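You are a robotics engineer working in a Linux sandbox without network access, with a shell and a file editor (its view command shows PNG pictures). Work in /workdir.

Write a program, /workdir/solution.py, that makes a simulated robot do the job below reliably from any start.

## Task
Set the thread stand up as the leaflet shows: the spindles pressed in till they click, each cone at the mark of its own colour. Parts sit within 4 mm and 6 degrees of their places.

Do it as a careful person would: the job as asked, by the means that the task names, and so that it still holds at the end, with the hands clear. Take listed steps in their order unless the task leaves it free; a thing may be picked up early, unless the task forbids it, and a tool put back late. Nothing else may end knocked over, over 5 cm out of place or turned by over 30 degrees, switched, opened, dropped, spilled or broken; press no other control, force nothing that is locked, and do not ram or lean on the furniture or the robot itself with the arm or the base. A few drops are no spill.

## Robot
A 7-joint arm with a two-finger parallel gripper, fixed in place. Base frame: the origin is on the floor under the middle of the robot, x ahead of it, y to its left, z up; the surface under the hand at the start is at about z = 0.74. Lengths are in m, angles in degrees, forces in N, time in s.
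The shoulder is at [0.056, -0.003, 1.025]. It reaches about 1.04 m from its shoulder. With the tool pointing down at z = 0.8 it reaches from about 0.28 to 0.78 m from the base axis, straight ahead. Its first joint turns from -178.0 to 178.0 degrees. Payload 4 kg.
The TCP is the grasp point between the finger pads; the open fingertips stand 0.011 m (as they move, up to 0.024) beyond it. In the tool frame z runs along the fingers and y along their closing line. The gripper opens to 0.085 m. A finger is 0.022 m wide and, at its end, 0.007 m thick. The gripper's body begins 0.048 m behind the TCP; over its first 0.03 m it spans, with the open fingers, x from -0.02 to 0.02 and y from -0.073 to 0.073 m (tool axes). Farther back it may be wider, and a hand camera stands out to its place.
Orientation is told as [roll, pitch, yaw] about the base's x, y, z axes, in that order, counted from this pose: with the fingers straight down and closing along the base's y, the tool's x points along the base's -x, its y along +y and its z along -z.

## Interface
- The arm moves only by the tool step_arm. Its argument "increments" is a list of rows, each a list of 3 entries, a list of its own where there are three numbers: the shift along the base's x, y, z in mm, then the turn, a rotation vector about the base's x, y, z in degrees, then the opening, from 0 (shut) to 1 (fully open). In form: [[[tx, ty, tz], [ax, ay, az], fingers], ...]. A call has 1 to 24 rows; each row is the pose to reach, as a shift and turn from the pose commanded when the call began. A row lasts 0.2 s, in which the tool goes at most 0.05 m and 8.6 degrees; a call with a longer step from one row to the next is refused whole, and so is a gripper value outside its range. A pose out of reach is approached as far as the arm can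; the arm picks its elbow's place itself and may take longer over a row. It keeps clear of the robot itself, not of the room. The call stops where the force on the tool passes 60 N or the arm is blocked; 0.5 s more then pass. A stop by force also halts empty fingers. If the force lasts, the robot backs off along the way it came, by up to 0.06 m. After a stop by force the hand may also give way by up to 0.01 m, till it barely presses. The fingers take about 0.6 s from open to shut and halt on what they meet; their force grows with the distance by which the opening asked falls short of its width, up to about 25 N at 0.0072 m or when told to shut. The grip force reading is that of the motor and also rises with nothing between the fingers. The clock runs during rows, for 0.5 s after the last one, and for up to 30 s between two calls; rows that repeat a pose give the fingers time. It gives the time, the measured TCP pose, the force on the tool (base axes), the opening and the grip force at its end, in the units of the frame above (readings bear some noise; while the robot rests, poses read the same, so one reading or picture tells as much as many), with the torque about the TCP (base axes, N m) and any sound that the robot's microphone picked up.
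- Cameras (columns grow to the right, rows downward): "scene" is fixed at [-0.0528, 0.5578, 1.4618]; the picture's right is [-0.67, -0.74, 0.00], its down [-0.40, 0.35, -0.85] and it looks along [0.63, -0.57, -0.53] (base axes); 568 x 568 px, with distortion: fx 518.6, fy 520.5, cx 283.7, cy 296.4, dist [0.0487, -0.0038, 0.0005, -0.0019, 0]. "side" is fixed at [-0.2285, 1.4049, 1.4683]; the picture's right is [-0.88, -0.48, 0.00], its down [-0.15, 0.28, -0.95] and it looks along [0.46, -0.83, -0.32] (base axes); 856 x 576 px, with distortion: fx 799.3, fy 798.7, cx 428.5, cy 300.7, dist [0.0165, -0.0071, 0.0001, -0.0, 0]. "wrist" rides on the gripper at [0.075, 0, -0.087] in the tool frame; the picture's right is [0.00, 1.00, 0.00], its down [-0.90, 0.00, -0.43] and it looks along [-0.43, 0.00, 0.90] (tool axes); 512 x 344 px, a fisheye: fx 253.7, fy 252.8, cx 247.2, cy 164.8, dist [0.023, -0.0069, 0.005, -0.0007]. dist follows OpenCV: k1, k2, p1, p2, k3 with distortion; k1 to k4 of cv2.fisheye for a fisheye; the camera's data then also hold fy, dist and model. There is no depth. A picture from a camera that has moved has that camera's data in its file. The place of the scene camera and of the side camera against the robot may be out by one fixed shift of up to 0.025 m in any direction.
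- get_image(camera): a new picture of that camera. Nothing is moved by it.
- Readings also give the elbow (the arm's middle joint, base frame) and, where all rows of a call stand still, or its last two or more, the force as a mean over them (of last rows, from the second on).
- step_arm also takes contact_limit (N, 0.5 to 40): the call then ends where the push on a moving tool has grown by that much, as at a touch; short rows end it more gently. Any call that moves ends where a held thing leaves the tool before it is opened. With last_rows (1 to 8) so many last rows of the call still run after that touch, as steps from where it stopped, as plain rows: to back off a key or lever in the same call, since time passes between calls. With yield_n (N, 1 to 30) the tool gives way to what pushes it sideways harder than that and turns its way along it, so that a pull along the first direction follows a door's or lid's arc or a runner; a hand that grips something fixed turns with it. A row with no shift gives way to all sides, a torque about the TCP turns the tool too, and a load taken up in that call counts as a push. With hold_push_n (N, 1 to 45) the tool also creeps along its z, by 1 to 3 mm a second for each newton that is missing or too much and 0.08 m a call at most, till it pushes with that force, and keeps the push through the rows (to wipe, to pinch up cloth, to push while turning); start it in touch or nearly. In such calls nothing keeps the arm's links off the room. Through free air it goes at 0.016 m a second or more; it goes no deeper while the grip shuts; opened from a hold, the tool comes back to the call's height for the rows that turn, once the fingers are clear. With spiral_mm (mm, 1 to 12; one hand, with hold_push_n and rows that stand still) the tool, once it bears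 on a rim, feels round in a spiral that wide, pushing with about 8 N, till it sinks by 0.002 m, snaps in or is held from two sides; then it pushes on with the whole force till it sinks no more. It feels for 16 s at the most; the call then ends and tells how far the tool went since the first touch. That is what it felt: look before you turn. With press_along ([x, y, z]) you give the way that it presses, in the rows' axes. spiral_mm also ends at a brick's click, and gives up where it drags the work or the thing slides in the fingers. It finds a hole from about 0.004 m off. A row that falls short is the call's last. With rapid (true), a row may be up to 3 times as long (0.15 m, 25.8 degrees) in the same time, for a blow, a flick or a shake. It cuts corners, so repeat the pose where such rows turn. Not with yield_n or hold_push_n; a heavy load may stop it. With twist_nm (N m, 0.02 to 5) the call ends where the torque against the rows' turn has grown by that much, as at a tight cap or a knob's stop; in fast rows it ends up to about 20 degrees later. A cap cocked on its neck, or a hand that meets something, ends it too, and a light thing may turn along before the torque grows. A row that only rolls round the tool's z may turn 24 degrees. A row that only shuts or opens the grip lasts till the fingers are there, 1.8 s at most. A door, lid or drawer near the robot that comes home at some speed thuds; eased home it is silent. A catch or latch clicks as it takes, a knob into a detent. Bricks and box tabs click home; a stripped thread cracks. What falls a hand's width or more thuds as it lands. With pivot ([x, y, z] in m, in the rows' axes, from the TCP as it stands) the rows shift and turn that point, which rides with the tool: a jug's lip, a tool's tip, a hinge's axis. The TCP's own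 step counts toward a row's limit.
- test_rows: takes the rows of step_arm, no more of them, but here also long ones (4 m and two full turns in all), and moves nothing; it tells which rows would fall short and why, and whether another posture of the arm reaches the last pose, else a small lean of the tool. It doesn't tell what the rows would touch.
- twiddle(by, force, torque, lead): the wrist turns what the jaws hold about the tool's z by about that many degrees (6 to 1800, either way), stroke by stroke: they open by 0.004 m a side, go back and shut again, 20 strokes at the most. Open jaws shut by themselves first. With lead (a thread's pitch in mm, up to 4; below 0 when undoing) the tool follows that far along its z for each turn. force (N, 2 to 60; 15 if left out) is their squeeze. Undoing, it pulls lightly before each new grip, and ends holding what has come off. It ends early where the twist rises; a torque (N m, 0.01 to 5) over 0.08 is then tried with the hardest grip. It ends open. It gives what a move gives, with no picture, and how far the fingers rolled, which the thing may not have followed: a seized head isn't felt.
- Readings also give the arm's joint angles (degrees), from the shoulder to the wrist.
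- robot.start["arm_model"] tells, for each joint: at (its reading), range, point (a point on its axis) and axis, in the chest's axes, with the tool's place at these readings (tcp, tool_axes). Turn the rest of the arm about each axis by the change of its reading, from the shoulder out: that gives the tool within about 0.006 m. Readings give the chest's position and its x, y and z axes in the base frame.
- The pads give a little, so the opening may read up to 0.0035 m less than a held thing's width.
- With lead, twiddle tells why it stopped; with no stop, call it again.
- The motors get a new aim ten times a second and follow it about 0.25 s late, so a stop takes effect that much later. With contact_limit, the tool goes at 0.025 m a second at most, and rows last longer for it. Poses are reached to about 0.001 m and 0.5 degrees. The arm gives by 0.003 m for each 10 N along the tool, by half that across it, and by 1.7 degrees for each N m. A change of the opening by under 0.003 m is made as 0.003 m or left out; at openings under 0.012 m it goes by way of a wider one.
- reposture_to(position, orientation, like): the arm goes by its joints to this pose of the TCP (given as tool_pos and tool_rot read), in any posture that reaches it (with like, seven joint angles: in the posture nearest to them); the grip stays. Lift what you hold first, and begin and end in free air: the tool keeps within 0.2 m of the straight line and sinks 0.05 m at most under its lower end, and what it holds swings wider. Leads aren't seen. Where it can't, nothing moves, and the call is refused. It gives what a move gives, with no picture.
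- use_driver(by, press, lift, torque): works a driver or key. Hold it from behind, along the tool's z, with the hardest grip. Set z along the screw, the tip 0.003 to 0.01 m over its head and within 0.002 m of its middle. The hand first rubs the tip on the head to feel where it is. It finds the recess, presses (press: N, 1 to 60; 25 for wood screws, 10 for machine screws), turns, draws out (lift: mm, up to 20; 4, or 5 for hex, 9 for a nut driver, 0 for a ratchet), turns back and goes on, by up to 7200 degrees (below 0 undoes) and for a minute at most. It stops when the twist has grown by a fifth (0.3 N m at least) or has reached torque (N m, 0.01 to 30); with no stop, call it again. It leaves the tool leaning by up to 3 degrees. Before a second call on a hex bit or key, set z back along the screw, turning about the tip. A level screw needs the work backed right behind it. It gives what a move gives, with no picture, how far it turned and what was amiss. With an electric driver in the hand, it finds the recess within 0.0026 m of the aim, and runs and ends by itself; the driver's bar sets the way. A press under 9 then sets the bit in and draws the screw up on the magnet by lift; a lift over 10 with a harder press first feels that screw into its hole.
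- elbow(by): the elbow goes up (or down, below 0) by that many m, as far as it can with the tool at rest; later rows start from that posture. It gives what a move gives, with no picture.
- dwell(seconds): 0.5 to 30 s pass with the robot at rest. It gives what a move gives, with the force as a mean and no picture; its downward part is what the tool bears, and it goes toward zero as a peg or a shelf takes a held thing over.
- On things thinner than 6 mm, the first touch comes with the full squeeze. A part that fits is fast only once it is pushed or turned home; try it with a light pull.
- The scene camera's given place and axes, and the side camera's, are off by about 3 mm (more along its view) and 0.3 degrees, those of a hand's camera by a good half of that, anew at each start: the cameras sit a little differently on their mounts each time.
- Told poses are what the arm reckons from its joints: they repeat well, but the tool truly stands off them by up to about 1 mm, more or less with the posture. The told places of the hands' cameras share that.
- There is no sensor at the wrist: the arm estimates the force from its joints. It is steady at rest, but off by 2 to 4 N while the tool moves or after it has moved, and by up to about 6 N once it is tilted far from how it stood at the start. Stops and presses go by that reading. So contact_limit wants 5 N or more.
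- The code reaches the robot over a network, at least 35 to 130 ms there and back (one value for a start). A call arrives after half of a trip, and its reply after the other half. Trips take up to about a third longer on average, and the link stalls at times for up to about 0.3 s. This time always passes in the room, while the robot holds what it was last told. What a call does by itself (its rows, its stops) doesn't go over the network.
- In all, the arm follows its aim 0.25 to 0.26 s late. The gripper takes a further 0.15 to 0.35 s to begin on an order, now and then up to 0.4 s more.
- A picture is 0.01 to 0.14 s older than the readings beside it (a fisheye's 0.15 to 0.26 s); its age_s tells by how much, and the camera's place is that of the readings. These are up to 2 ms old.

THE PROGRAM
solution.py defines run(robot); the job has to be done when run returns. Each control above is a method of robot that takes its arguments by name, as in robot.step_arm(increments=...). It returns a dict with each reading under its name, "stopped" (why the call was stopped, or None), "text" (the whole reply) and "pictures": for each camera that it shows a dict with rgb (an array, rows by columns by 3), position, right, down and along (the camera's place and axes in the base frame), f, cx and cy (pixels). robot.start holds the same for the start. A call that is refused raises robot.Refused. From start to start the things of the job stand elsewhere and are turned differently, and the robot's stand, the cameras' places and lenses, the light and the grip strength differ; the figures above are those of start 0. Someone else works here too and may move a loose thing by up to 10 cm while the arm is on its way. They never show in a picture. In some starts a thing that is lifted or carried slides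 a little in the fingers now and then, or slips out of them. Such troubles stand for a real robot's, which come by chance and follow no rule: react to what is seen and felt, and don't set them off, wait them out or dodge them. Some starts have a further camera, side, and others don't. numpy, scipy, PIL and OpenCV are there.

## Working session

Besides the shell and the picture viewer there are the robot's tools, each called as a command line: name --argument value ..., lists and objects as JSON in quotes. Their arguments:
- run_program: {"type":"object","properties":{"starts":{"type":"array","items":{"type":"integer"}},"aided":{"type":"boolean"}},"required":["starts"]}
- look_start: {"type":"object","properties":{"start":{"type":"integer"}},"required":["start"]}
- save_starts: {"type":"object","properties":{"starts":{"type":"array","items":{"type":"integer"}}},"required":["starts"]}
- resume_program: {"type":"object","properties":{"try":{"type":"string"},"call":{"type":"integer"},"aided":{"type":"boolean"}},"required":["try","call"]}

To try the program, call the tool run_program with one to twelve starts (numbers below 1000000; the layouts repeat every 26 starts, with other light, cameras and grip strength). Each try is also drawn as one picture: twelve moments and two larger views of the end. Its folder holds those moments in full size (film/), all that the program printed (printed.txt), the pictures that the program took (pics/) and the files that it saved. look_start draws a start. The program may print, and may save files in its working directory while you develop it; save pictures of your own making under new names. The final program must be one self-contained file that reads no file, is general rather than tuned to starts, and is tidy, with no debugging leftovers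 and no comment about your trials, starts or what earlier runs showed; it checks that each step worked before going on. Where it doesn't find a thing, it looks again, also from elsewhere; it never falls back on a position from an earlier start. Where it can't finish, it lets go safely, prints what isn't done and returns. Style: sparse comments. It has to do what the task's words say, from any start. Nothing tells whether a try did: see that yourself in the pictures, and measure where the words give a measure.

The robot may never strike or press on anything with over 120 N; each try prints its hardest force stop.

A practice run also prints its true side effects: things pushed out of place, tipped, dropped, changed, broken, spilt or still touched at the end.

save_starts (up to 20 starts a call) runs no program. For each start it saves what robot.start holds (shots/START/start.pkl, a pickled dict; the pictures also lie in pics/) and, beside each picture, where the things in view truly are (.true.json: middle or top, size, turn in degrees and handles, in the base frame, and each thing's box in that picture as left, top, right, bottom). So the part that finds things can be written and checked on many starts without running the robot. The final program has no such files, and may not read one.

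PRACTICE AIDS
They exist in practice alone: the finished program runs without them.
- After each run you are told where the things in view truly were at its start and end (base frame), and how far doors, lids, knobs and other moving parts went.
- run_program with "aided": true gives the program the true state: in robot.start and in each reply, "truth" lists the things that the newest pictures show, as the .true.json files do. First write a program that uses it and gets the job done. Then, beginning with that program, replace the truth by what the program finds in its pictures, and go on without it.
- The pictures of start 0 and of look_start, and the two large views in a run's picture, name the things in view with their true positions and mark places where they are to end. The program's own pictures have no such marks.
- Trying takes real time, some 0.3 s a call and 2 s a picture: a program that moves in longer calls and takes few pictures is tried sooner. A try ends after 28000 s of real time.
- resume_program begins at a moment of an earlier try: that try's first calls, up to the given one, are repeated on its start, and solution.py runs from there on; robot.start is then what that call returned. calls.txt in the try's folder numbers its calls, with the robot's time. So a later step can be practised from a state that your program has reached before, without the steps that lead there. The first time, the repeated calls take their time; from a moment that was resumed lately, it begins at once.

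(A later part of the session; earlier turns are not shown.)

run_program --starts '[418,420,422,425,428,432,435,436,437,438,439,441]'

```text
start 418: the program ran to its end; ended at 752 s after 489 calls; force stops 0; side effects: none; picture: runs/034_start418/film.png
truly, at the start (base frame, m): guide mast middle [0.646, -0.39, 0.871], turned -81.0 degrees; thread guide middle [0.568, -0.463, 0.758], turned -81.0 degrees; felt pad middle [0.547, 0.319, 0.758], turned -102.0 degrees; cone holder middle [0.594, 0.433, 0.762], turned -147.0 degrees; teal thread cone middle [0.716, 0.202, 0.8], turned -102.0 degrees; felt pad middle [0.53, 0.241, 0.758], turned -102.0 degrees; cone holder middle [0.531, 0.439, 0.762], turned 170.0 degrees; pink thread cone middle [0.699, 0.123, 0.8], turned -102.0 degrees; felt pad middle [0.514, 0.163, 0.758], turned -102.0 degrees; cone holder middle [0.562, 0.165, 0.768], turned -98.0 degrees; yellow thread cone middle [0.764, 0.265, 0.8], turned 116.0 degrees; spool spindle middle [0.486, -0.406, 0.793], turned -81.0 degrees; spool spindle middle [0.497, -0.475, 0.793], turned -81.0 degrees; spool spindle middle [0.509, -0.544, 0.793], turned -81.0 degrees; thread stand base middle [0.628, -0.1, 0.763], turned -90.0 degrees; cone tray middle [0.633, 0.219, 0.752], turned -102.0 degrees
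truly, at the end (base frame, m): guide mast middle [0.671, -0.1, 0.885], turned -90.0 degrees; thread guide middle [0.64, -0.1, 1.003], turned -90.0 degrees; felt pad middle [0.614, 0.0, 0.763], turned -162.0 degrees; cone holder middle [0.614, -0.099, 0.788], turned -144.0 degrees; teal thread cone middle [0.614, 0.001, 0.82], turned -102.0 degrees; felt pad middle [0.614, -0.1, 0.763], turned -168.0 degrees; cone holder middle [0.614, 0.001, 0.788], turned 137.0 degrees; pink thread cone middle [0.615, -0.099, 0.82], turned -132.0 degrees; felt pad middle [0.614, -0.2, 0.763], turned -125.0 degrees; cone holder middle [0.614, -0.199, 0.788], turned -131.0 degrees; yellow thread cone middle [0.614, -0.2, 0.82], turned 76.0 degrees; spool spindle middle [0.614, 0.0, 0.793], turned -31.0 degrees; spool spindle middle [0.614, -0.1, 0.793], turned -51.0 degrees; spool spindle middle [0.614, -0.2, 0.793], turned -46.0 degrees; thread stand base middle [0.628, -0.1, 0.763], turned -90.0 degrees
Trying again: the pad slipped from the fingers.
The thread stand is set up.

start 420: the program ran to its end; ended at 776 s after 463 calls; force stops 0; side effects: none; picture: runs/034_start420/film.png
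truly, at the start (base frame, m): guide mast middle [0.652, -0.271, 0.871], turned -87.0 degrees; thread guide middle [0.567, -0.335, 0.758], turned -87.0 degrees; felt pad middle [0.547, 0.42, 0.758], turned -102.0 degrees; cone holder middle [0.625, 0.386, 0.768], turned -120.0 degrees; teal thread cone middle [0.703, 0.28, 0.8], turned -105.0 degrees; felt pad middle [0.53, 0.341, 0.758], turned -102.0 degrees; cone holder middle [0.618, 0.467, 0.762], turned -87.0 degrees; pink thread cone middle [0.699, 0.224, 0.8], turned -102.0 degrees; felt pad middle [0.514, 0.263, 0.758], turned -102.0 degrees; cone holder middle [0.418, 0.209, 0.762], turned 68.0 degrees; yellow thread cone middle [0.733, 0.38, 0.8], turned -102.0 degrees; spool spindle middle [0.492, -0.269, 0.793], turned -87.0 degrees; spool spindle middle [0.495, -0.339, 0.793], turned -87.0 degrees; spool spindle middle [0.498, -0.408, 0.793], turned -87.0 degrees; spindle tray middle [0.595, -0.334, 0.76], turned -87.0 degrees; thread stand base middle [0.628, 0.0, 0.763], turned -90.0 degrees
truly, at the end (base frame, m): guide mast middle [0.671, 0.0, 0.885], turned 0.0 degrees; thread guide middle [0.64, 0.0, 1.003], turned -90.0 degrees; felt pad middle [0.614, 0.1, 0.763], turned -121.0 degrees; cone holder middle [0.614, 0.0, 0.788], turned -160.0 degrees; teal thread cone middle [0.614, 0.1, 0.82], turned -114.0 degrees; felt pad middle [0.614, 0.0, 0.763], turned -168.0 degrees; cone holder middle [0.614, 0.1, 0.788], turned -106.0 degrees; pink thread cone middle [0.614, 0.0, 0.82], turned -152.0 degrees; felt pad middle [0.614, -0.1, 0.763], turned -153.0 degrees; cone holder middle [0.614, -0.1, 0.788], turned -1.0 degrees; yellow thread cone middle [0.615, -0.101, 0.82], turned -142.0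 degrees; spool spindle middle [0.614, 0.1, 0.793], turned -37.0 degrees; spool spindle middle [0.614, 0.0, 0.793], turned -58.0 degrees; spool spindle middle [0.614, -0.1, 0.793], turned -57.0 degrees; thread stand base middle [0.628, 0.0, 0.763], turned -90.0 degrees
Trying again: the spindle cannot be gripped where it is.
The thread stand is set up.

start 422: the program ran to its end; ended at 673 s after 430 calls; force stops 0; side effects: none; picture: runs/034_start422/film.png
truly, at the start (base frame, m): guide mast middle [0.671, -0.371, 0.871], turned -79.0 degrees; thread guide middle [0.596, -0.446, 0.758], turned -79.0 degrees; felt pad middle [0.547, 0.319, 0.758], turned -102.0 degrees; cone holder middle [0.656, 0.266, 0.768], turned -7.0 degrees; teal thread cone middle [0.716, 0.203, 0.801], turned -102.0 degrees; felt pad middle [0.53, 0.241, 0.758], turned -102.0 degrees; cone holder middle [0.618, 0.223, 0.768], turned -102.0 degrees; pink thread cone middle [0.711, 0.142, 0.8], turned -157.0 degrees; felt pad middle [0.514, 0.163, 0.758], turned -102.0 degrees; cone holder middle [0.494, -0.031, 0.762], turned -146.0 degrees; yellow thread cone middle [0.733, 0.28, 0.8], turned -102.0 degrees; spool spindle middle [0.512, -0.391, 0.793], turned -79.0 degrees; spool spindle middle [0.525, -0.46, 0.793], turned -79.0 degrees; spool spindle middle [0.538, -0.528, 0.793], turned -79.0 degrees; thread stand base middle [0.628, -0.1, 0.763], turned -90.0 degrees; leaflet middle [0.876, -0.1, 0.873], turned -90.0 degrees
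truly, at the end (base frame, m): guide mast middle [0.671, -0.1, 0.885], turned -90.0 degrees; thread guide middle [0.64, -0.1, 1.003], turned -90.0 degrees; felt pad middle [0.613, 0.0, 0.763], turned -132.0 degrees; cone holder middle [0.614, 0.0, 0.788], turned 13.0 degrees; teal thread cone middle [0.613, -0.001, 0.82], turned -102.0 degrees; felt pad middle [0.613, -0.1, 0.763], turned -142.0 degrees; cone holder middle [0.613, -0.1, 0.788], turned -141.0 degrees; pink thread cone middle [0.614, -0.101, 0.82], turned 145.0 degrees; felt pad middle [0.613, -0.2, 0.763], turned -152.0 degrees; cone holder middle [0.613, -0.2, 0.788], turned -176.0 degrees; yellow thread cone middle [0.614, -0.2, 0.82], turned -142.0 degrees; spool spindle middle [0.614, 0.0, 0.793], turned -29.0 degrees; spool spindle middle [0.614, -0.1, 0.793], turned -50.0 degrees; spool spindle middle [0.613, -0.2, 0.793], turned -44.0 degrees; thread stand base middle [0.628, -0.1, 0.763], turned -90.0 degrees
The thread stand is set up.

start 425: the program ran to its end; ended at 782 s after 510 calls; force stops 0; side effects: none; picture: runs/034_start425/film.png
truly, at the start (base frame, m): guide mast middle [0.705, -0.38, 0.871], turned -91.0 degrees; thread guide middle [0.615, -0.438, 0.758], turned -91.0 degrees; felt pad middle [0.597, 0.32, 0.758], turned -102.0 degrees; cone holder middle [0.657, 0.371, 0.762], turned 78.0 degrees; teal thread cone middle [0.766, 0.202, 0.8], turned -102.0 degrees; felt pad middle [0.581, 0.241, 0.758], turned -102.0 degrees; cone holder middle [0.643, 0.247, 0.768], turned 81.0 degrees; pink thread cone middle [0.749, 0.123, 0.8], turned -102.0 degrees; felt pad middle [0.565, 0.163, 0.758], turned -102.0 degrees; cone holder middle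 [0.536, -0.005, 0.762], turned 153.0 degrees; yellow thread cone middle [0.764, 0.274, 0.769], turned 55.0 degrees; spool spindle middle [0.545, -0.367, 0.793], turned -91.0 degrees; spool spindle middle [0.544, -0.437, 0.793], turned -91.0 degrees; spool spindle middle [0.542, -0.507, 0.793], turned -91.0 degrees
truly, at the end (base frame, m): guide mast middle [0.721, -0.1, 0.885], turned -90.0 degrees; thread guide middle [0.69, -0.1, 1.003], turned -90.0 degrees; felt pad middle [0.663, -0.1, 0.763], turned -155.0 degrees; cone holder middle [0.665, 0.0, 0.788], turned 38.0 degrees; teal thread cone middle [0.664, 0.0, 0.82], turned -101.0 degrees; felt pad middle [0.664, 0.0, 0.763], turned -146.0 degrees; cone holder middle [0.663, -0.1, 0.788], turned 53.0 degrees; pink thread cone middle [0.664, -0.099, 0.82], turned -112.0 degrees; felt pad middle [0.663, -0.2, 0.763], turned -142.0 degrees; cone holder middle [0.665, -0.2, 0.788], turned 123.0 degrees; yellow thread cone middle [0.665, -0.199, 0.82], turned -6.0 degrees; spool spindle middle [0.664, 0.0, 0.793], turned -51.0 degrees; spool spindle middle [0.664, -0.1, 0.793], turned -52.0 degrees; spool spindle middle [0.664, -0.2, 0.793], turned -56.0 degrees; thread stand base middle [0.678, -0.1, 0.763], turned -90.0 degrees
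Trying again: the pad slipped from the fingers.
The thread stand is set up.

start 428: the program ran to its end; ended at 655 s after 420 calls; force stops 0; side effects: none; picture: runs/034_start428/film.png
truly, at the start (base frame, m): guide mast middle [0.679, -0.347, 0.871], turned -78.0 degrees; thread guide middle [0.606, -0.424, 0.758], turned -78.0 degrees; felt pad middle [0.547, 0.32, 0.758], turned -102.0 degrees; cone holder middle [0.654, 0.273, 0.768], turned -26.0 degrees; teal thread cone middle [0.613, 0.163, 0.8], turned 71.0 degrees; felt pad middle [0.53, 0.242, 0.758], turned -102.0 degrees; cone holder middle [0.606, 0.437, 0.762], turned 155.0 degrees; pink thread cone middle [0.699, 0.123, 0.8], turned -102.0 degrees; felt pad middle [0.513, 0.163, 0.758], turned -102.0 degrees; cone holder middle [0.515, 0.076, 0.762], turned -161.0 degrees; yellow thread cone middle [0.714, 0.242, 0.769], turned 100.0 degrees; spool spindle middle [0.521, -0.37, 0.793], turned -78.0 degrees; spool spindle middle [0.535, -0.439, 0.793], turned -78.0 degrees; spool spindle middle [0.55, -0.507, 0.793], turned -78.0 degrees
truly, at the end (base frame, m): guide mast middle [0.671, -0.1, 0.885], turned -90.0 degrees; thread guide middle [0.64, -0.1, 1.003], turned -90.0 degrees; felt pad middle [0.614, 0.0, 0.763], turned -160.0 degrees; cone holder middle [0.614, -0.1, 0.788], turned -146.0 degrees; teal thread cone middle [0.614, 0.0, 0.82], turned 71.0 degrees; felt pad middle [0.614, -0.1, 0.763], turned -131.0 degrees; cone holder middle [0.614, 0.0, 0.788], turned 116.0 degrees; pink thread cone middle [0.615, -0.1, 0.82], turned -122.0 degrees; felt pad middle [0.614, -0.2, 0.763], turned -152.0 degrees; cone holder middle [0.615, -0.2, 0.788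], turned 157.0 degrees; yellow thread cone middle [0.614, -0.2, 0.82], turned -98.0 degrees; spool spindle middle [0.614, 0.0, 0.793], turned -38.0 degrees; spool spindle middle [0.614, -0.1, 0.793], turned -48.0 degrees; spool spindle middle [0.614, -0.2, 0.793], turned -48.0 degrees; thread stand base middle [0.628, -0.1, 0.763], turned -90.0 degrees
The thread stand is set up.

start 432: the program ran to its end; ended at 632 s after 420 calls; force stops 0; side effects: none; picture: runs/034_start432/film.png
truly, at the start (base frame, m): guide mast middle [0.657, -0.3, 0.871], turned -79.0 degrees; thread guide middle [0.581, -0.375, 0.758], turned -79.0 degrees; felt pad middle [0.547, 0.369, 0.758], turned -102.0 degrees; cone holder middle [0.562, 0.464, 0.762], turned 97.0 degrees; teal thread cone middle [0.716, 0.252, 0.8], turned -102.0 degrees; felt pad middle [0.53, 0.291, 0.758], turned -102.0 degrees; cone holder middle [0.67, 0.472, 0.762], turned 101.0 degrees; pink thread cone middle [0.699, 0.173, 0.8], turned -102.0 degrees; felt pad middle [0.514, 0.213, 0.758], turned -102.0 degrees; cone holder middle [0.512, 0.053, 0.762], turned -10.0 degrees; yellow thread cone middle [0.733, 0.33, 0.8], turned -102.0 degrees; spool spindle middle [0.498, -0.319, 0.793], turned -79.0 degrees; spool spindle middle [0.511, -0.388, 0.793], turned -79.0 degrees; spool spindle middle [0.524, -0.457, 0.793], turned -79.0 degrees; thread stand base middle [0.628, -0.05, 0.763], turned -90.0 degrees
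truly, at the end (base frame, m): guide mast middle [0.671, -0.05, 0.885], turned -90.0 degrees; thread guide middle [0.64, -0.05, 1.003], turned -90.0 degrees; felt pad middle [0.614, 0.05, 0.763], turned -150.0 degrees; cone holder middle [0.613, -0.15, 0.788], turned 38.0 degrees; teal thread cone middle [0.613, 0.05, 0.82], turned -112.0 degrees; felt pad middle [0.614, -0.05, 0.763], turned -131.0 degrees; cone holder middle [0.614, -0.05, 0.788], turned 60.0 degrees; pink thread cone middle [0.614, -0.051, 0.82], turned -121.0 degrees; felt pad middle [0.613, -0.15, 0.763], turned -142.0 degrees; cone holder middle [0.614, 0.05, 0.788], turned -14.0 degrees; yellow thread cone middle [0.613, -0.15, 0.82], turned -142.0 degrees; spool spindle middle [0.614, 0.05, 0.793], turned -39.0 degrees; spool spindle middle [0.614, -0.05, 0.793], turned -40.0 degrees; spool spindle middle [0.614, -0.15, 0.793], turned -49.0 degrees; thread stand base middle [0.628, -0.05, 0.763], turned -90.0 degrees
Trying again: the holder is not where it was seen.
The thread stand is set up.

start 435: the program ran to its end; ended at 798 s after 511 calls; force stops 0; side effects: none; picture: runs/034_start435/film.png
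truly, at the start (base frame, m): guide mast middle [0.662, -0.409, 0.871], turned -81.0 degrees; thread guide middle [0.584, -0.482, 0.758], turned -81.0 degrees; felt pad middle [0.547, 0.269, 0.758], turned -102.0 degrees; cone holder middle [0.555, 0.382, 0.762], turned -24.0 degrees; teal thread cone middle [0.716, 0.152, 0.8], turned -102.0 degrees; felt pad middle [0.53, 0.191, 0.758], turned -102.0 degrees; cone holder middle [0.618, 0.172, 0.768], turned -102.0 degrees; pink thread cone middle [0.709, 0.065, 0.8], turned 135.0 degrees; felt pad middle [0.514, 0.113, 0.758], turned -102.0 degrees; cone holder middle [0.484, -0.043, 0.762], turned 18.0 degrees; yellow thread cone middle [0.733, 0.23, 0.8], turned -102.0 degrees; spool spindle middle [0.502, -0.424, 0.793], turned -81.0 degrees; spool spindle middle [0.513, -0.493, 0.793], turned -81.0 degrees; spool spindle middle [0.524, -0.563, 0.793], turned -81.0 degrees; thread stand base middle [0.628, -0.15, 0.763], turned -90.0 degrees; cone tray middle [0.633, 0.169, 0.752], turned -102.0 degrees
truly, at the end (base frame, m): guide mast middle [0.671, -0.15, 0.885], turned -90.0 degrees; thread guide middle [0.64, -0.15, 1.002], turned -90.0 degrees; felt pad middle [0.613, -0.051, 0.763], turned -162.0 degrees; cone holder middle [0.614, -0.151, 0.788], turned -73.0 degrees; teal thread cone middle [0.614, -0.05, 0.82], turned -102.0 degrees; felt pad middle [0.615, -0.15, 0.763], turned -148.0 degrees; cone holder middle [0.614, -0.051, 0.788], turned -125.0 degrees; pink thread cone middle [0.614, -0.15, 0.82], turned 115.0 degrees; felt pad middle [0.614, -0.251, 0.763], turned -150.0 degrees; cone holder middle [0.615, -0.25, 0.788], turned -22.0 degrees; yellow thread cone middle [0.614, -0.25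, 0.82], turned -142.0 degrees; spool spindle middle [0.614, -0.05, 0.793], turned -40.0 degrees; spool spindle middle [0.614, -0.25, 0.793], turned -152.0 degrees; spool spindle middle [0.614, -0.15, 0.793], turned -42.0 degrees; thread stand base middle [0.628, -0.15, 0.763], turned -90.0 degrees
Trying again: the spindle at the pink mark does not sit right.
Trying again: the holder slipped from the fingers.
Trying again: the guide slipped from the fingers.
The thread stand is set up.

start 436: the program ran to its end; ended at 705 s after 450 calls; force stops 0; side effects: none; picture: runs/034_start436/film.png
truly, at the start (base frame, m): guide mast middle [0.679, -0.359, 0.871], turned -79.0 degrees; thread guide middle [0.604, -0.435, 0.758], turned -79.0 degrees; felt pad middle [0.547, 0.32, 0.758], turned -102.0 degrees; cone holder middle [0.676, 0.289, 0.768], turned 88.0 degrees; teal thread cone middle [0.716, 0.202, 0.8], turned -102.0 degrees; felt pad middle [0.53, 0.241, 0.758], turned -102.0 degrees; cone holder middle [0.601, 0.239, 0.768], turned 111.0 degrees; pink thread cone middle [0.75, 0.002, 0.763], turned 165.0 degrees; felt pad middle [0.514, 0.163, 0.758], turned -102.0 degrees; cone holder middle [0.515, 0.027, 0.762], turned 105.0 degrees; yellow thread cone middle [0.753, 0.268, 0.8], turned 17.0 degrees; spool spindle middle [0.52, -0.38, 0.793], turned -79.0 degrees; spool spindle middle [0.534, -0.448, 0.793], turned -79.0 degrees; spool spindle middle [0.547, -0.517, 0.793], turned -79.0 degrees; thread stand base middle [0.628, -0.1, 0.763], turned -90.0 degrees; spindle tray middle [0.632, -0.429, 0.76], turned -79.0 degrees
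truly, at the end (base frame, m): guide mast middle [0.671, -0.1, 0.885], turned -90.0 degrees; thread guide middle [0.64, -0.101, 1.003], turned -90.0 degrees; felt pad middle [0.614, -0.001, 0.763], turned -142.0 degrees; cone holder middle [0.614, -0.001, 0.788], turned 104.0 degrees; teal thread cone middle [0.615, -0.001, 0.82], turned -102.0 degrees; felt pad middle [0.614, -0.1, 0.763], turned -141.0 degrees; cone holder middle [0.615, -0.1, 0.788], turned 69.0 degrees; pink thread cone middle [0.615, -0.101, 0.82], turned -95.0 degrees; felt pad middle [0.614, -0.2, 0.763], turned -156.0 degrees; cone holder middle [0.614, -0.201, 0.788], turned 69.0 degrees; yellow thread cone middle [0.615, -0.201, 0.82], turned -25.0 degrees; spool spindle middle [0.614, 0.0, 0.793], turned -39.0 degrees; spool spindle middle [0.614, -0.1, 0.793], turned -41.0 degrees; spool spindle middle [0.614, -0.2, 0.793], turned -48.0 degrees; thread stand base middle [0.628, -0.1, 0.763], turned -90.0 degrees
Trying again: the guide slipped from the fingers.
The thread stand is set up.

start 437: the program ran to its end; ended at 657 s after 447 calls; force stops 0; side effects: none; picture: runs/034_start437/film.png
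truly, at the start (base frame, m): guide mast middle [0.665, -0.366, 0.871], turned -77.0 degrees; thread guide middle [0.592, -0.443, 0.758], turned -77.0 degrees; felt pad middle [0.547, 0.319, 0.758], turned -102.0 degrees; cone holder middle [0.626, 0.437, 0.762], turned -55.0 degrees; teal thread cone middle [0.716, 0.202, 0.8], turned -102.0 degrees; felt pad middle [0.53, 0.241, 0.758], turned -102.0 degrees; cone holder middle [0.635, 0.324, 0.768], turned 32.0 degrees; pink thread cone middle [0.699, 0.123, 0.8], turned -102.0 degrees; felt pad middle [0.514, 0.163, 0.758], turned -102.0 degrees; cone holder middle [0.563, 0.136, 0.768], turned -85.0 degrees; yellow thread cone middle [0.733, 0.28, 0.8], turned -102.0 degrees; spool spindle middle [0.506, -0.391, 0.793], turned -77.0 degrees; spool spindle middle [0.522, -0.459, 0.793], turned -77.0 degrees; spool spindle middle [0.537, -0.527, 0.793], turned -77.0 degrees; thread stand base middle [0.628, -0.1, 0.763], turned -90.0 degrees; cone tray middle [0.633, 0.219, 0.752], turned -102.0 degrees
truly, at the end (base frame, m): guide mast middle [0.671, -0.1, 0.885], turned -90.0 degrees; thread guide middle [0.64, -0.1, 1.003], turned -90.0 degrees; felt pad middle [0.614, 0.0, 0.763], turned -132.0 degrees; cone holder middle [0.614, 0.0, 0.788], turned -84.0 degrees; teal thread cone middle [0.615, 0.001, 0.82], turned -101.0 degrees; felt pad middle [0.614, -0.1, 0.763], turned -145.0 degrees; cone holder middle [0.614, -0.1, 0.788], turned -9.0 degrees; pink thread cone middle [0.615, -0.1, 0.82], turned -132.0 degrees; felt pad middle [0.614, -0.2, 0.763], turned -30.0 degrees; cone holder middle [0.615, -0.2, 0.788], turned -115.0 degrees; yellow thread cone middle [0.615, -0.199, 0.82], turned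 -142.0 degrees; spool spindle middle [0.614, 0.0, 0.793], turned -37.0 degrees; spool spindle middle [0.614, -0.1, 0.793], turned -37.0 degrees; spool spindle middle [0.614, -0.2, 0.793], turned -47.0 degrees; thread stand base middle [0.628, -0.1, 0.763], turned -90.0 degrees
The thread stand is set up.

start 438: the program ran to its end; ended at 725 s after 465 calls; force stops 0; side effects: none; picture: runs/034_start438/film.png
truly, at the start (base frame, m): guide mast middle [0.658, -0.396, 0.871], turned -85.0 degrees; thread guide middle [0.576, -0.465, 0.758], turned -85.0 degrees; felt pad middle [0.547, 0.319, 0.758], turned -102.0 degrees; cone holder middle [0.576, 0.428, 0.762], turned 65.0 degrees; teal thread cone middle [0.716, 0.202, 0.8], turned -102.0 degrees; felt pad middle [0.53, 0.241, 0.758], turned -102.0 degrees; cone holder middle [0.634, 0.249, 0.768], turned 98.0 degrees; pink thread cone middle [0.699, 0.123, 0.8], turned -102.0 degrees; felt pad middle [0.514, 0.163, 0.758], turned -102.0 degrees; cone holder middle [0.47, 0.092, 0.762], turned -115.0 degrees; yellow thread cone middle [0.735, 0.274, 0.8], turned 143.0 degrees; spool spindle middle [0.498, -0.402, 0.793], turned -85.0 degrees; spool spindle middle [0.505, -0.471, 0.793], turned -85.0 degrees; spool spindle middle [0.512, -0.541, 0.793], turned -85.0 degrees; cone tray middle [0.633, 0.219, 0.752], turned -102.0 degrees; thread stand base middle [0.628, -0.1, 0.763], turned -90.0 degrees
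truly, at the end (base frame, m): guide mast middle [0.671, -0.1, 0.885], turned -90.0 degrees; thread guide middle [0.64, -0.1, 1.003], turned -90.0 degrees; felt pad middle [0.614, 0.0, 0.763], turned -144.0 degrees; cone holder middle [0.615, 0.0, 0.788], turned 23.0 degrees; teal thread cone middle [0.614, 0.001, 0.82], turned -123.0 degrees; felt pad middle [0.614, -0.101, 0.763], turned -160.0 degrees; cone holder middle [0.615, -0.1, 0.788], turned 72.0 degrees; pink thread cone middle [0.615, -0.1, 0.82], turned -132.0 degrees; felt pad middle [0.613, -0.2, 0.763], turned -153.0 degrees; cone holder middle [0.615, -0.2, 0.788], turned -170.0 degrees; yellow thread cone middle [0.615, -0.199, 0.82], turned 103.0 degrees; spool spindle middle [0.614, 0.0, 0.793], turned -44.0 degrees; spool spindle middle [0.614, -0.1, 0.793], turned -42.0 degrees; spool spindle middle [0.614, -0.2, 0.793], turned -45.0 degrees; thread stand base middle [0.628, -0.1, 0.763], turned -90.0 degrees
Trying again: the teal cone slipped from the fingers.
The thread stand is set up.

start 439: the program ran to its end; ended at 727 s after 472 calls; force stops 0; side effects: none; picture: runs/034_start439/film.png
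truly, at the start (base frame, m): guide mast middle [0.67, -0.41, 0.871], turned -78.0 degrees; thread guide middle [0.597, -0.487, 0.758], turned -78.0 degrees; felt pad middle [0.547, 0.269, 0.758], turned -102.0 degrees; cone holder middle [0.625, 0.239, 0.768], turned 157.0 degrees; teal thread cone middle [0.716, 0.152, 0.8], turned -102.0 degrees; felt pad middle [0.53, 0.191, 0.758], turned -102.0 degrees; cone holder middle [0.635, 0.373, 0.762], turned 31.0 degrees; pink thread cone middle [0.699, 0.073, 0.8], turned -102.0 degrees; felt pad middle [0.514, 0.113, 0.758], turned -102.0 degrees; cone holder middle [0.481, 0.058, 0.762], turned -50.0 degrees; yellow thread cone middle [0.752, 0.222, 0.8], turned -130.0 degrees; spool spindle middle [0.512, -0.434, 0.793], turned -78.0 degrees; spool spindle middle [0.526, -0.502, 0.793], turned -78.0 degrees; spool spindle middle [0.541, -0.571, 0.793], turned -78.0 degrees; cone tray middle [0.633, 0.169, 0.752], turned -102.0 degrees; thread stand base middle [0.628, -0.15, 0.763], turned -90.0 degrees
truly, at the end (base frame, m): guide mast middle [0.671, -0.15, 0.885], turned -90.0 degrees; thread guide middle [0.64, -0.15, 1.002], turned -90.0 degrees; felt pad middle [0.613, -0.15, 0.763], turned -130.0 degrees; cone holder middle [0.614, -0.15, 0.788], turned 117.0 degrees; teal thread cone middle [0.614, -0.05, 0.82], turned -102.0 degrees; felt pad middle [0.613, -0.05, 0.763], turned -19.0 degrees; cone holder middle [0.614, -0.05, 0.788], turned -9.0 degrees; pink thread cone middle [0.614, -0.15, 0.82], turned -122.0 degrees; felt pad middle [0.613, -0.25, 0.763], turned -161.0 degrees; cone holder middle [0.613, -0.25, 0.788], turned -110.0 degrees; yellow thread cone middle [0.614, -0.25, 0.82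], turned -170.0 degrees; spool spindle middle [0.614, -0.05, 0.793], turned -38.0 degrees; spool spindle middle [0.614, -0.15, 0.793], turned -46.0 degrees; spool spindle middle [0.614, -0.25, 0.793], turned -49.0 degrees; thread stand base middle [0.628, -0.15, 0.763], turned -90.0 degrees
Trying again: the pad slipped from the fingers.
The thread stand is set up.

start 441: the program ran to its end; ended at 638 s after 415 calls; force stops 0; side effects: none; picture: runs/034_start441/film.png
truly, at the start (base frame, m): guide mast middle [0.668, -0.258, 0.871], turned -74.0 degrees; thread guide middle [0.6, -0.34, 0.758], turned -74.0 degrees; felt pad middle [0.547, 0.42, 0.758], turned -102.0 degrees; cone holder middle [0.673, 0.413, 0.768], turned 88.0 degrees; teal thread cone middle [0.716, 0.302, 0.8], turned -102.0 degrees; felt pad middle [0.53, 0.341, 0.758], turned -102.0 degrees; cone holder middle [0.61, 0.35, 0.768], turned -92.0 degrees; pink thread cone middle [0.699, 0.224, 0.8], turned -102.0 degrees; felt pad middle [0.514, 0.263, 0.758], turned -102.0 degrees; cone holder middle [0.563, 0.276, 0.768], turned -22.0 degrees; yellow thread cone middle [0.733, 0.38, 0.8], turned -102.0 degrees; spool spindle middle [0.511, -0.292, 0.793], turned -74.0 degrees; spool spindle middle [0.531, -0.36, 0.793], turned -74.0 degrees; spool spindle middle [0.55, -0.427, 0.793], turned -74.0 degrees; thread stand base middle [0.628, 0.0, 0.763], turned -90.0 degrees
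truly, at the end (base frame, m): guide mast middle [0.671, 0.0, 0.885], turned 0.0 degrees; thread guide middle [0.64, 0.0, 1.003], turned -90.0 degrees; felt pad middle [0.614, 0.1, 0.763], turned -151.0 degrees; cone holder middle [0.613, 0.1, 0.788], turned 118.0 degrees; teal thread cone middle [0.614, 0.099, 0.82], turned -112.0 degrees; felt pad middle [0.614, 0.0, 0.763], turned -62.0 degrees; cone holder middle [0.615, 0.0, 0.788], turned -131.0 degrees; pink thread cone middle [0.614, 0.0, 0.82], turned -122.0 degrees; felt pad middle [0.614, -0.1, 0.763], turned -124.0 degrees; cone holder middle [0.615, -0.1, 0.788], turned -62.0 degrees; yellow thread cone middle [0.614, -0.1, 0.82], turned -142.0 degrees; spool spindle middle [0.614, 0.1, 0.793], turned -23.0 degrees; spool spindle middle [0.614, 0.0, 0.793], turned -42.0 degrees; spool spindle middle [0.614, -0.1, 0.793], turned -44.0 degrees; thread stand base middle [0.628, 0.0, 0.763], turned -90.0 degrees
The thread stand is set up.
```

```bash
cd /workdir; cmp solution.py dev/final_v2.py && echo same; ls runs/034_start435 runs/034_start435/film; head -5 runs/034_start435/calls.txt | cut -c1-250; for r in runs/034_*; do echo "$r snaps $(grep -ciE 'snap|click' $r/calls.txt) thuds $(grep -ci thud $r/calls.txt) left $(grep -ci 'left the tool' $r/calls.txt)"; done
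```

```text
same
runs/034_start435:
calls.txt
film
film.png
pics
printed.txt
solution.py

runs/034_start435/film:
00_0s.png
01_51s.png
02_75s.png
03_122s.png
04_154s.png
05_206s.png
06_289s.png
07_361s.png
08_458s.png
09_538s.png
10_662s.png
11_798s.png
1 1.0 s step_arm
2 3.1 s reposture_to
3 3.2 s get_image
4 5.0 s reposture_to
5 5.1 s get_image
runs/034_start418 snaps 0 thuds 0 left 0
runs/034_start420 snaps 0 thuds 0 left 0
runs/034_start422 snaps 0 thuds 0 left 0
runs/034_start425 snaps 0 thuds 0 left 0
runs/034_start428 snaps 0 thuds 0 left 0
runs/034_start432 snaps 0 thuds 0 left 0
runs/034_start435 snaps 0 thuds 0 left 0
runs/034_start436 snaps 0 thuds 0 left 0
runs/034_start437 snaps 0 thuds 0 left 0
runs/034_start438 snaps 0 thuds 0 left 0
runs/034_start439 snaps 0 thuds 0 left 0
runs/034_start441 snaps 0 thuds 0 left 0
```

View /workdir/runs/034_start435/film.png

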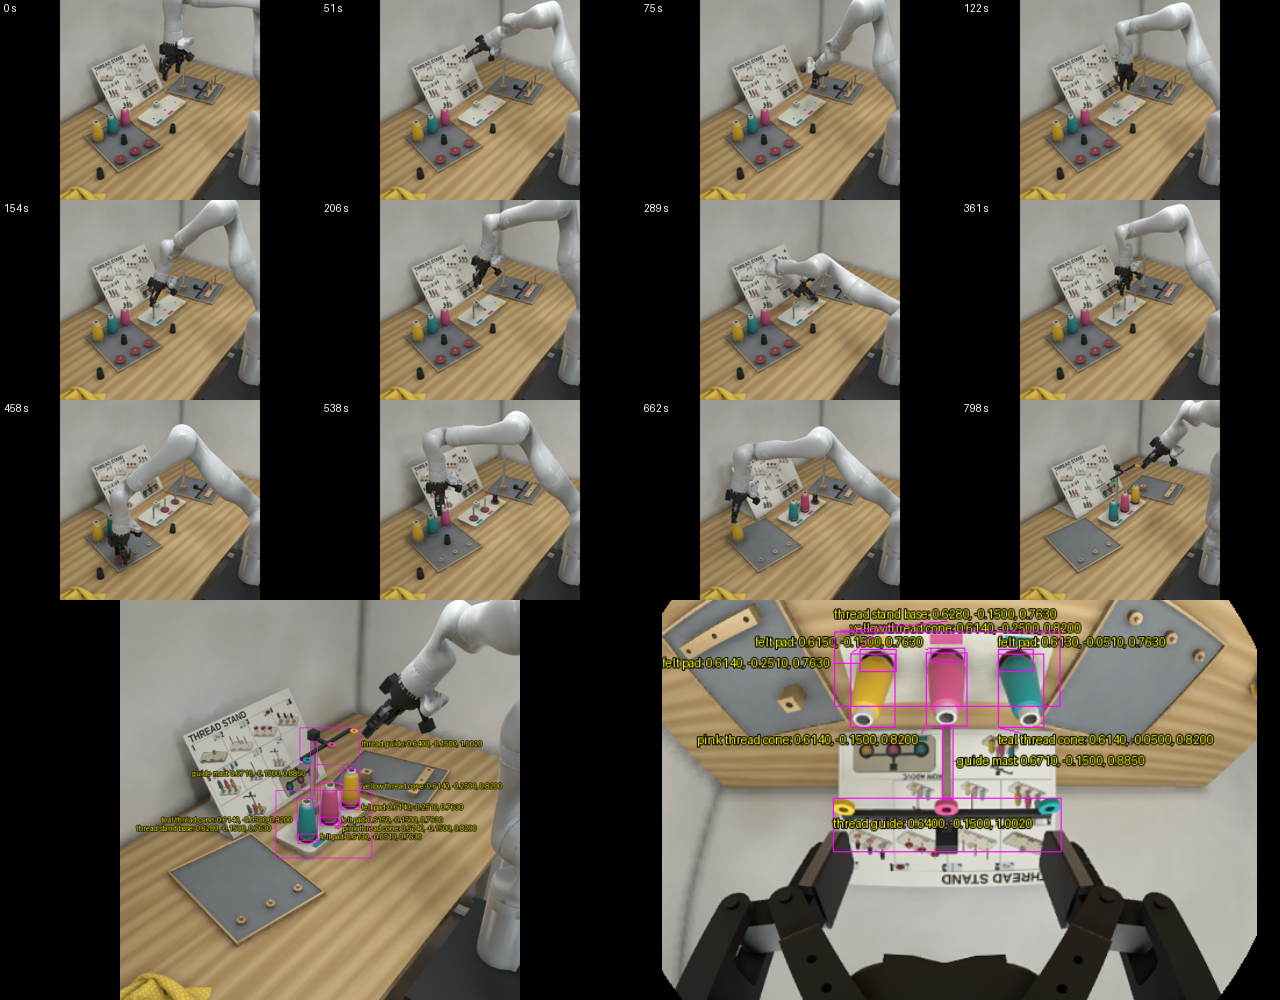

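```bash
cd /workdir && grep -l "did not click" runs/034_*/printed.txt; awk '$2>150 && $2<335 && $4=="get_image"{printf "%s@%d ",$1,$2}' runs/034_start435/calls.txt; echo; python3 - <<'EOF'
import cv2,glob,os,numpy as np
run='runs/034_start435'
calls=[l.split() for l in open(run+'/calls.txt')]; t=[float(c[1]) for c in calls if c[3]=='get_image']
F=sorted(glob.glob(run+'/pics/*_wrist.png'),key=lambda f:int(os.path.basename(f).split('_')[0])); print(len(F),len(t),[os.path.basename(f) for f in F[:4]])
num={int(os.path.basename(f).split('_')[0]):f for f in F}; print(list(num)[:40])
EOF
```

```text
64@159 66@160 69@164 72@167 76@172 78@174 88@201 90@202 91@203 93@204 97@209 99@211 101@214 107@257 109@258 112@263 116@269 120@279 122@281 137@307 139@308 142@312 145@316 149@323 151@324 157@331 
165 164 ['000_wrist.png', '003_wrist.png', '006_wrist.png', '008_wrist.png']
[0, 3, 6, 8, 10, 13, 15, 23, 27, 31, 41, 44, 46, 54, 56, 60, 63, 65, 68, 79, 81, 85, 88, 92, 95, 106, 108, 109, 111, 116, 118, 120, 127, 129, 133, 137, 142, 144, 161, 163]
```

```bash
cd /workdir && python3 - <<'EOF'
import cv2,glob,os,numpy as np
run='runs/034_start435'
t=[float(l.split()[1]) for l in open(run+'/calls.txt') if l.split()[3]=='get_image']
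F=sorted(glob.glob(run+'/pics/*_wrist.png'),key=lambda f:int(os.path.basename(f).split('_')[0]))[1:]
ims=[]
for f,s in zip(F,t):
    if 163<s<282 and len(ims)<16:
        im=cv2.resize(cv2.imread(f),None,fx=.85,fy=.85); cv2.putText(im,f'{s:.0f}s',(5,20),0,.7,(0,0,255),2); ims.append(im)
while len(ims)%4: ims.append(np.zeros_like(ims[0]))
cv2.imwrite('v/a.png',np.vstack([np.hstack(ims[i:i+4]) for i in range(0,len(ims),4)]))
E=[cv2.resize(cv2.imread(sorted(glob.glob(r+'/film/*.png'))[-1]),(400,400)) for r in sorted(glob.glob('runs/034_*'))]
cv2.imwrite('v/b.png',np.vstack([np.hstack(E[i:i+4]) for i in range(0,12,4)]))
EOF
```

```text
(no output)
```

View /workdir/v/a.png

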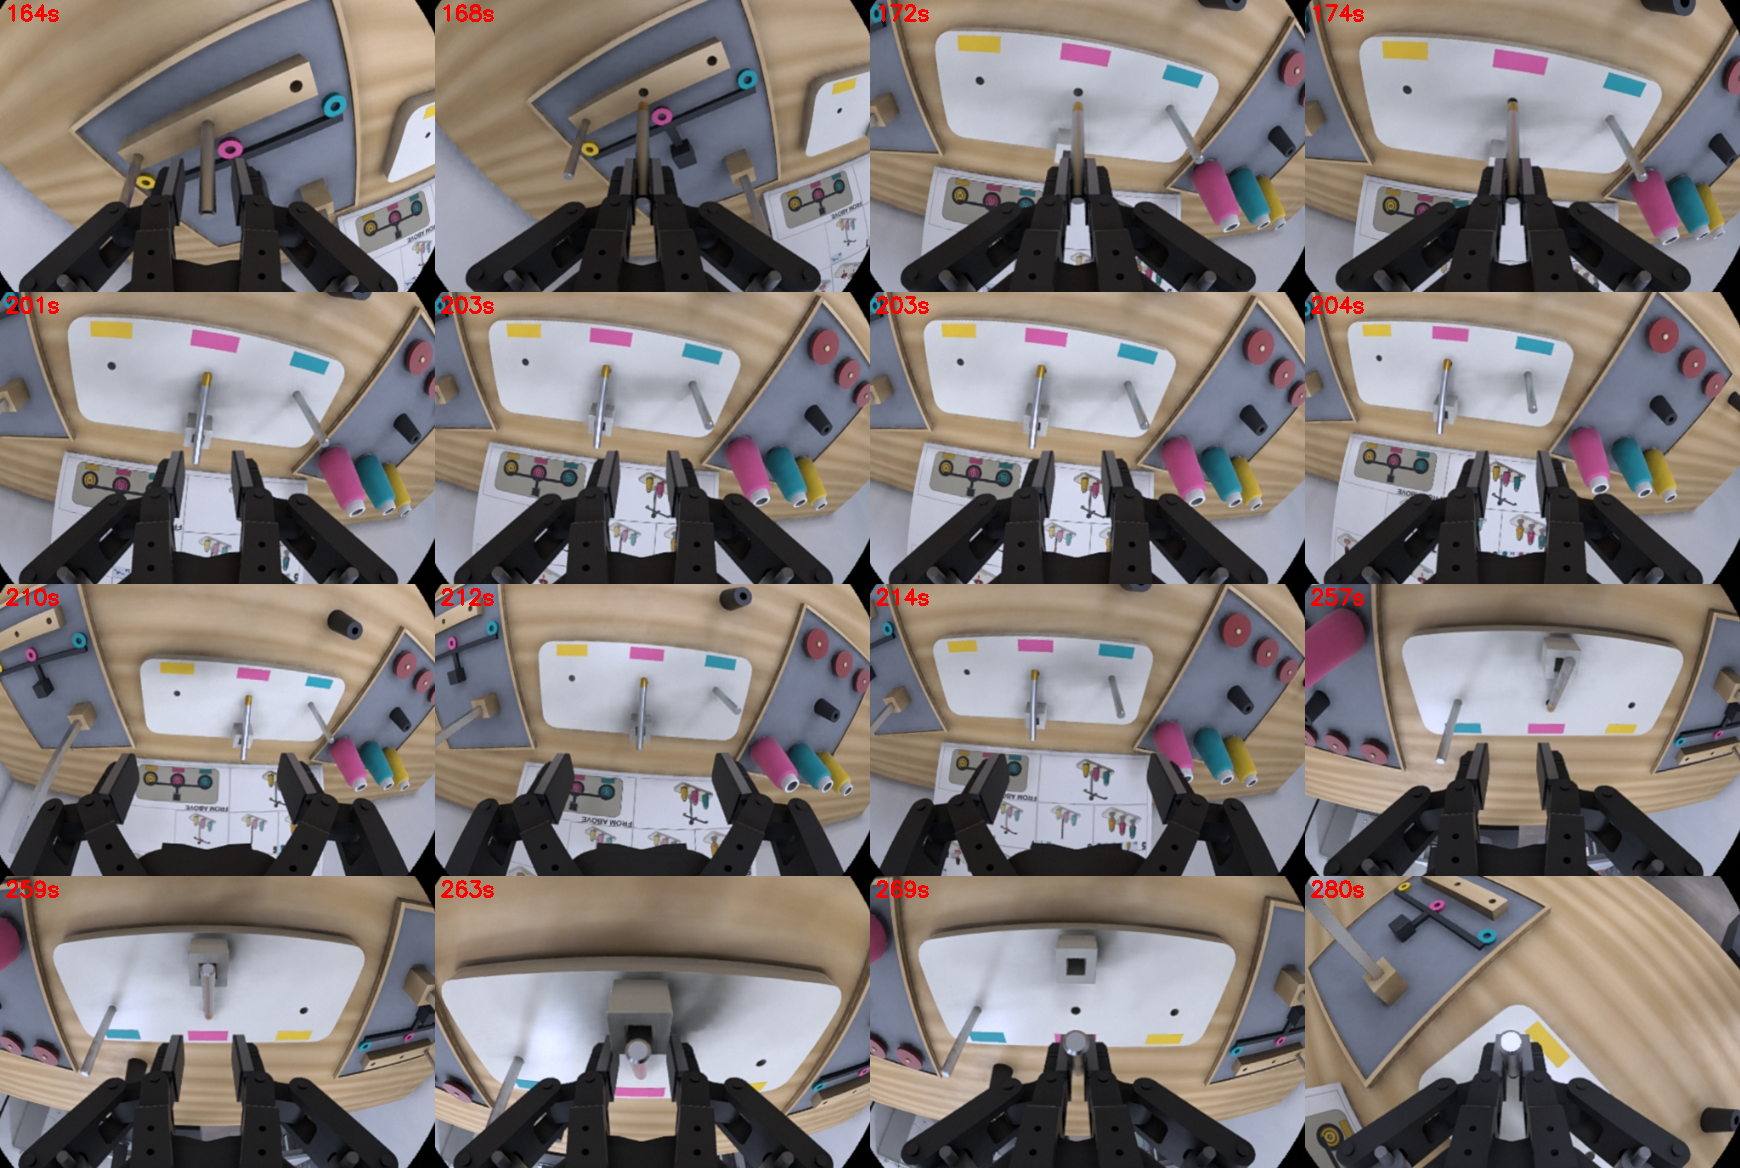

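View /workdir/v/b.png

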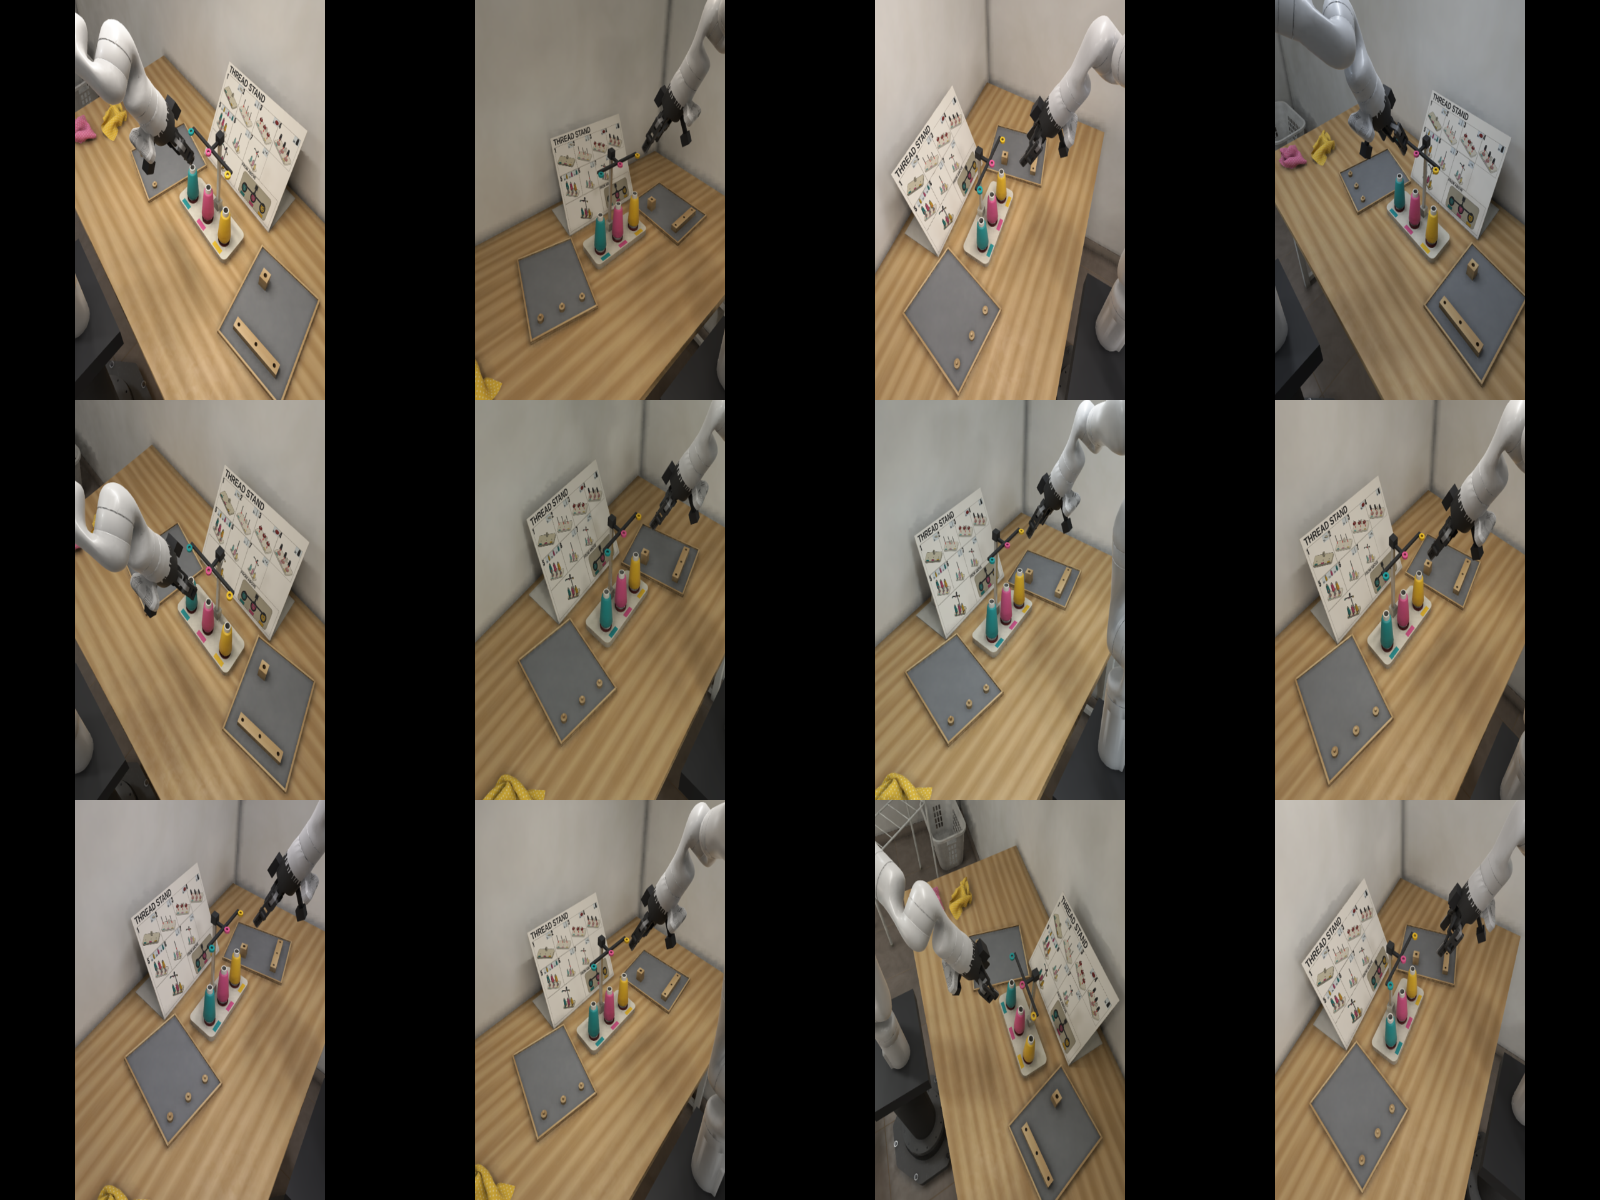

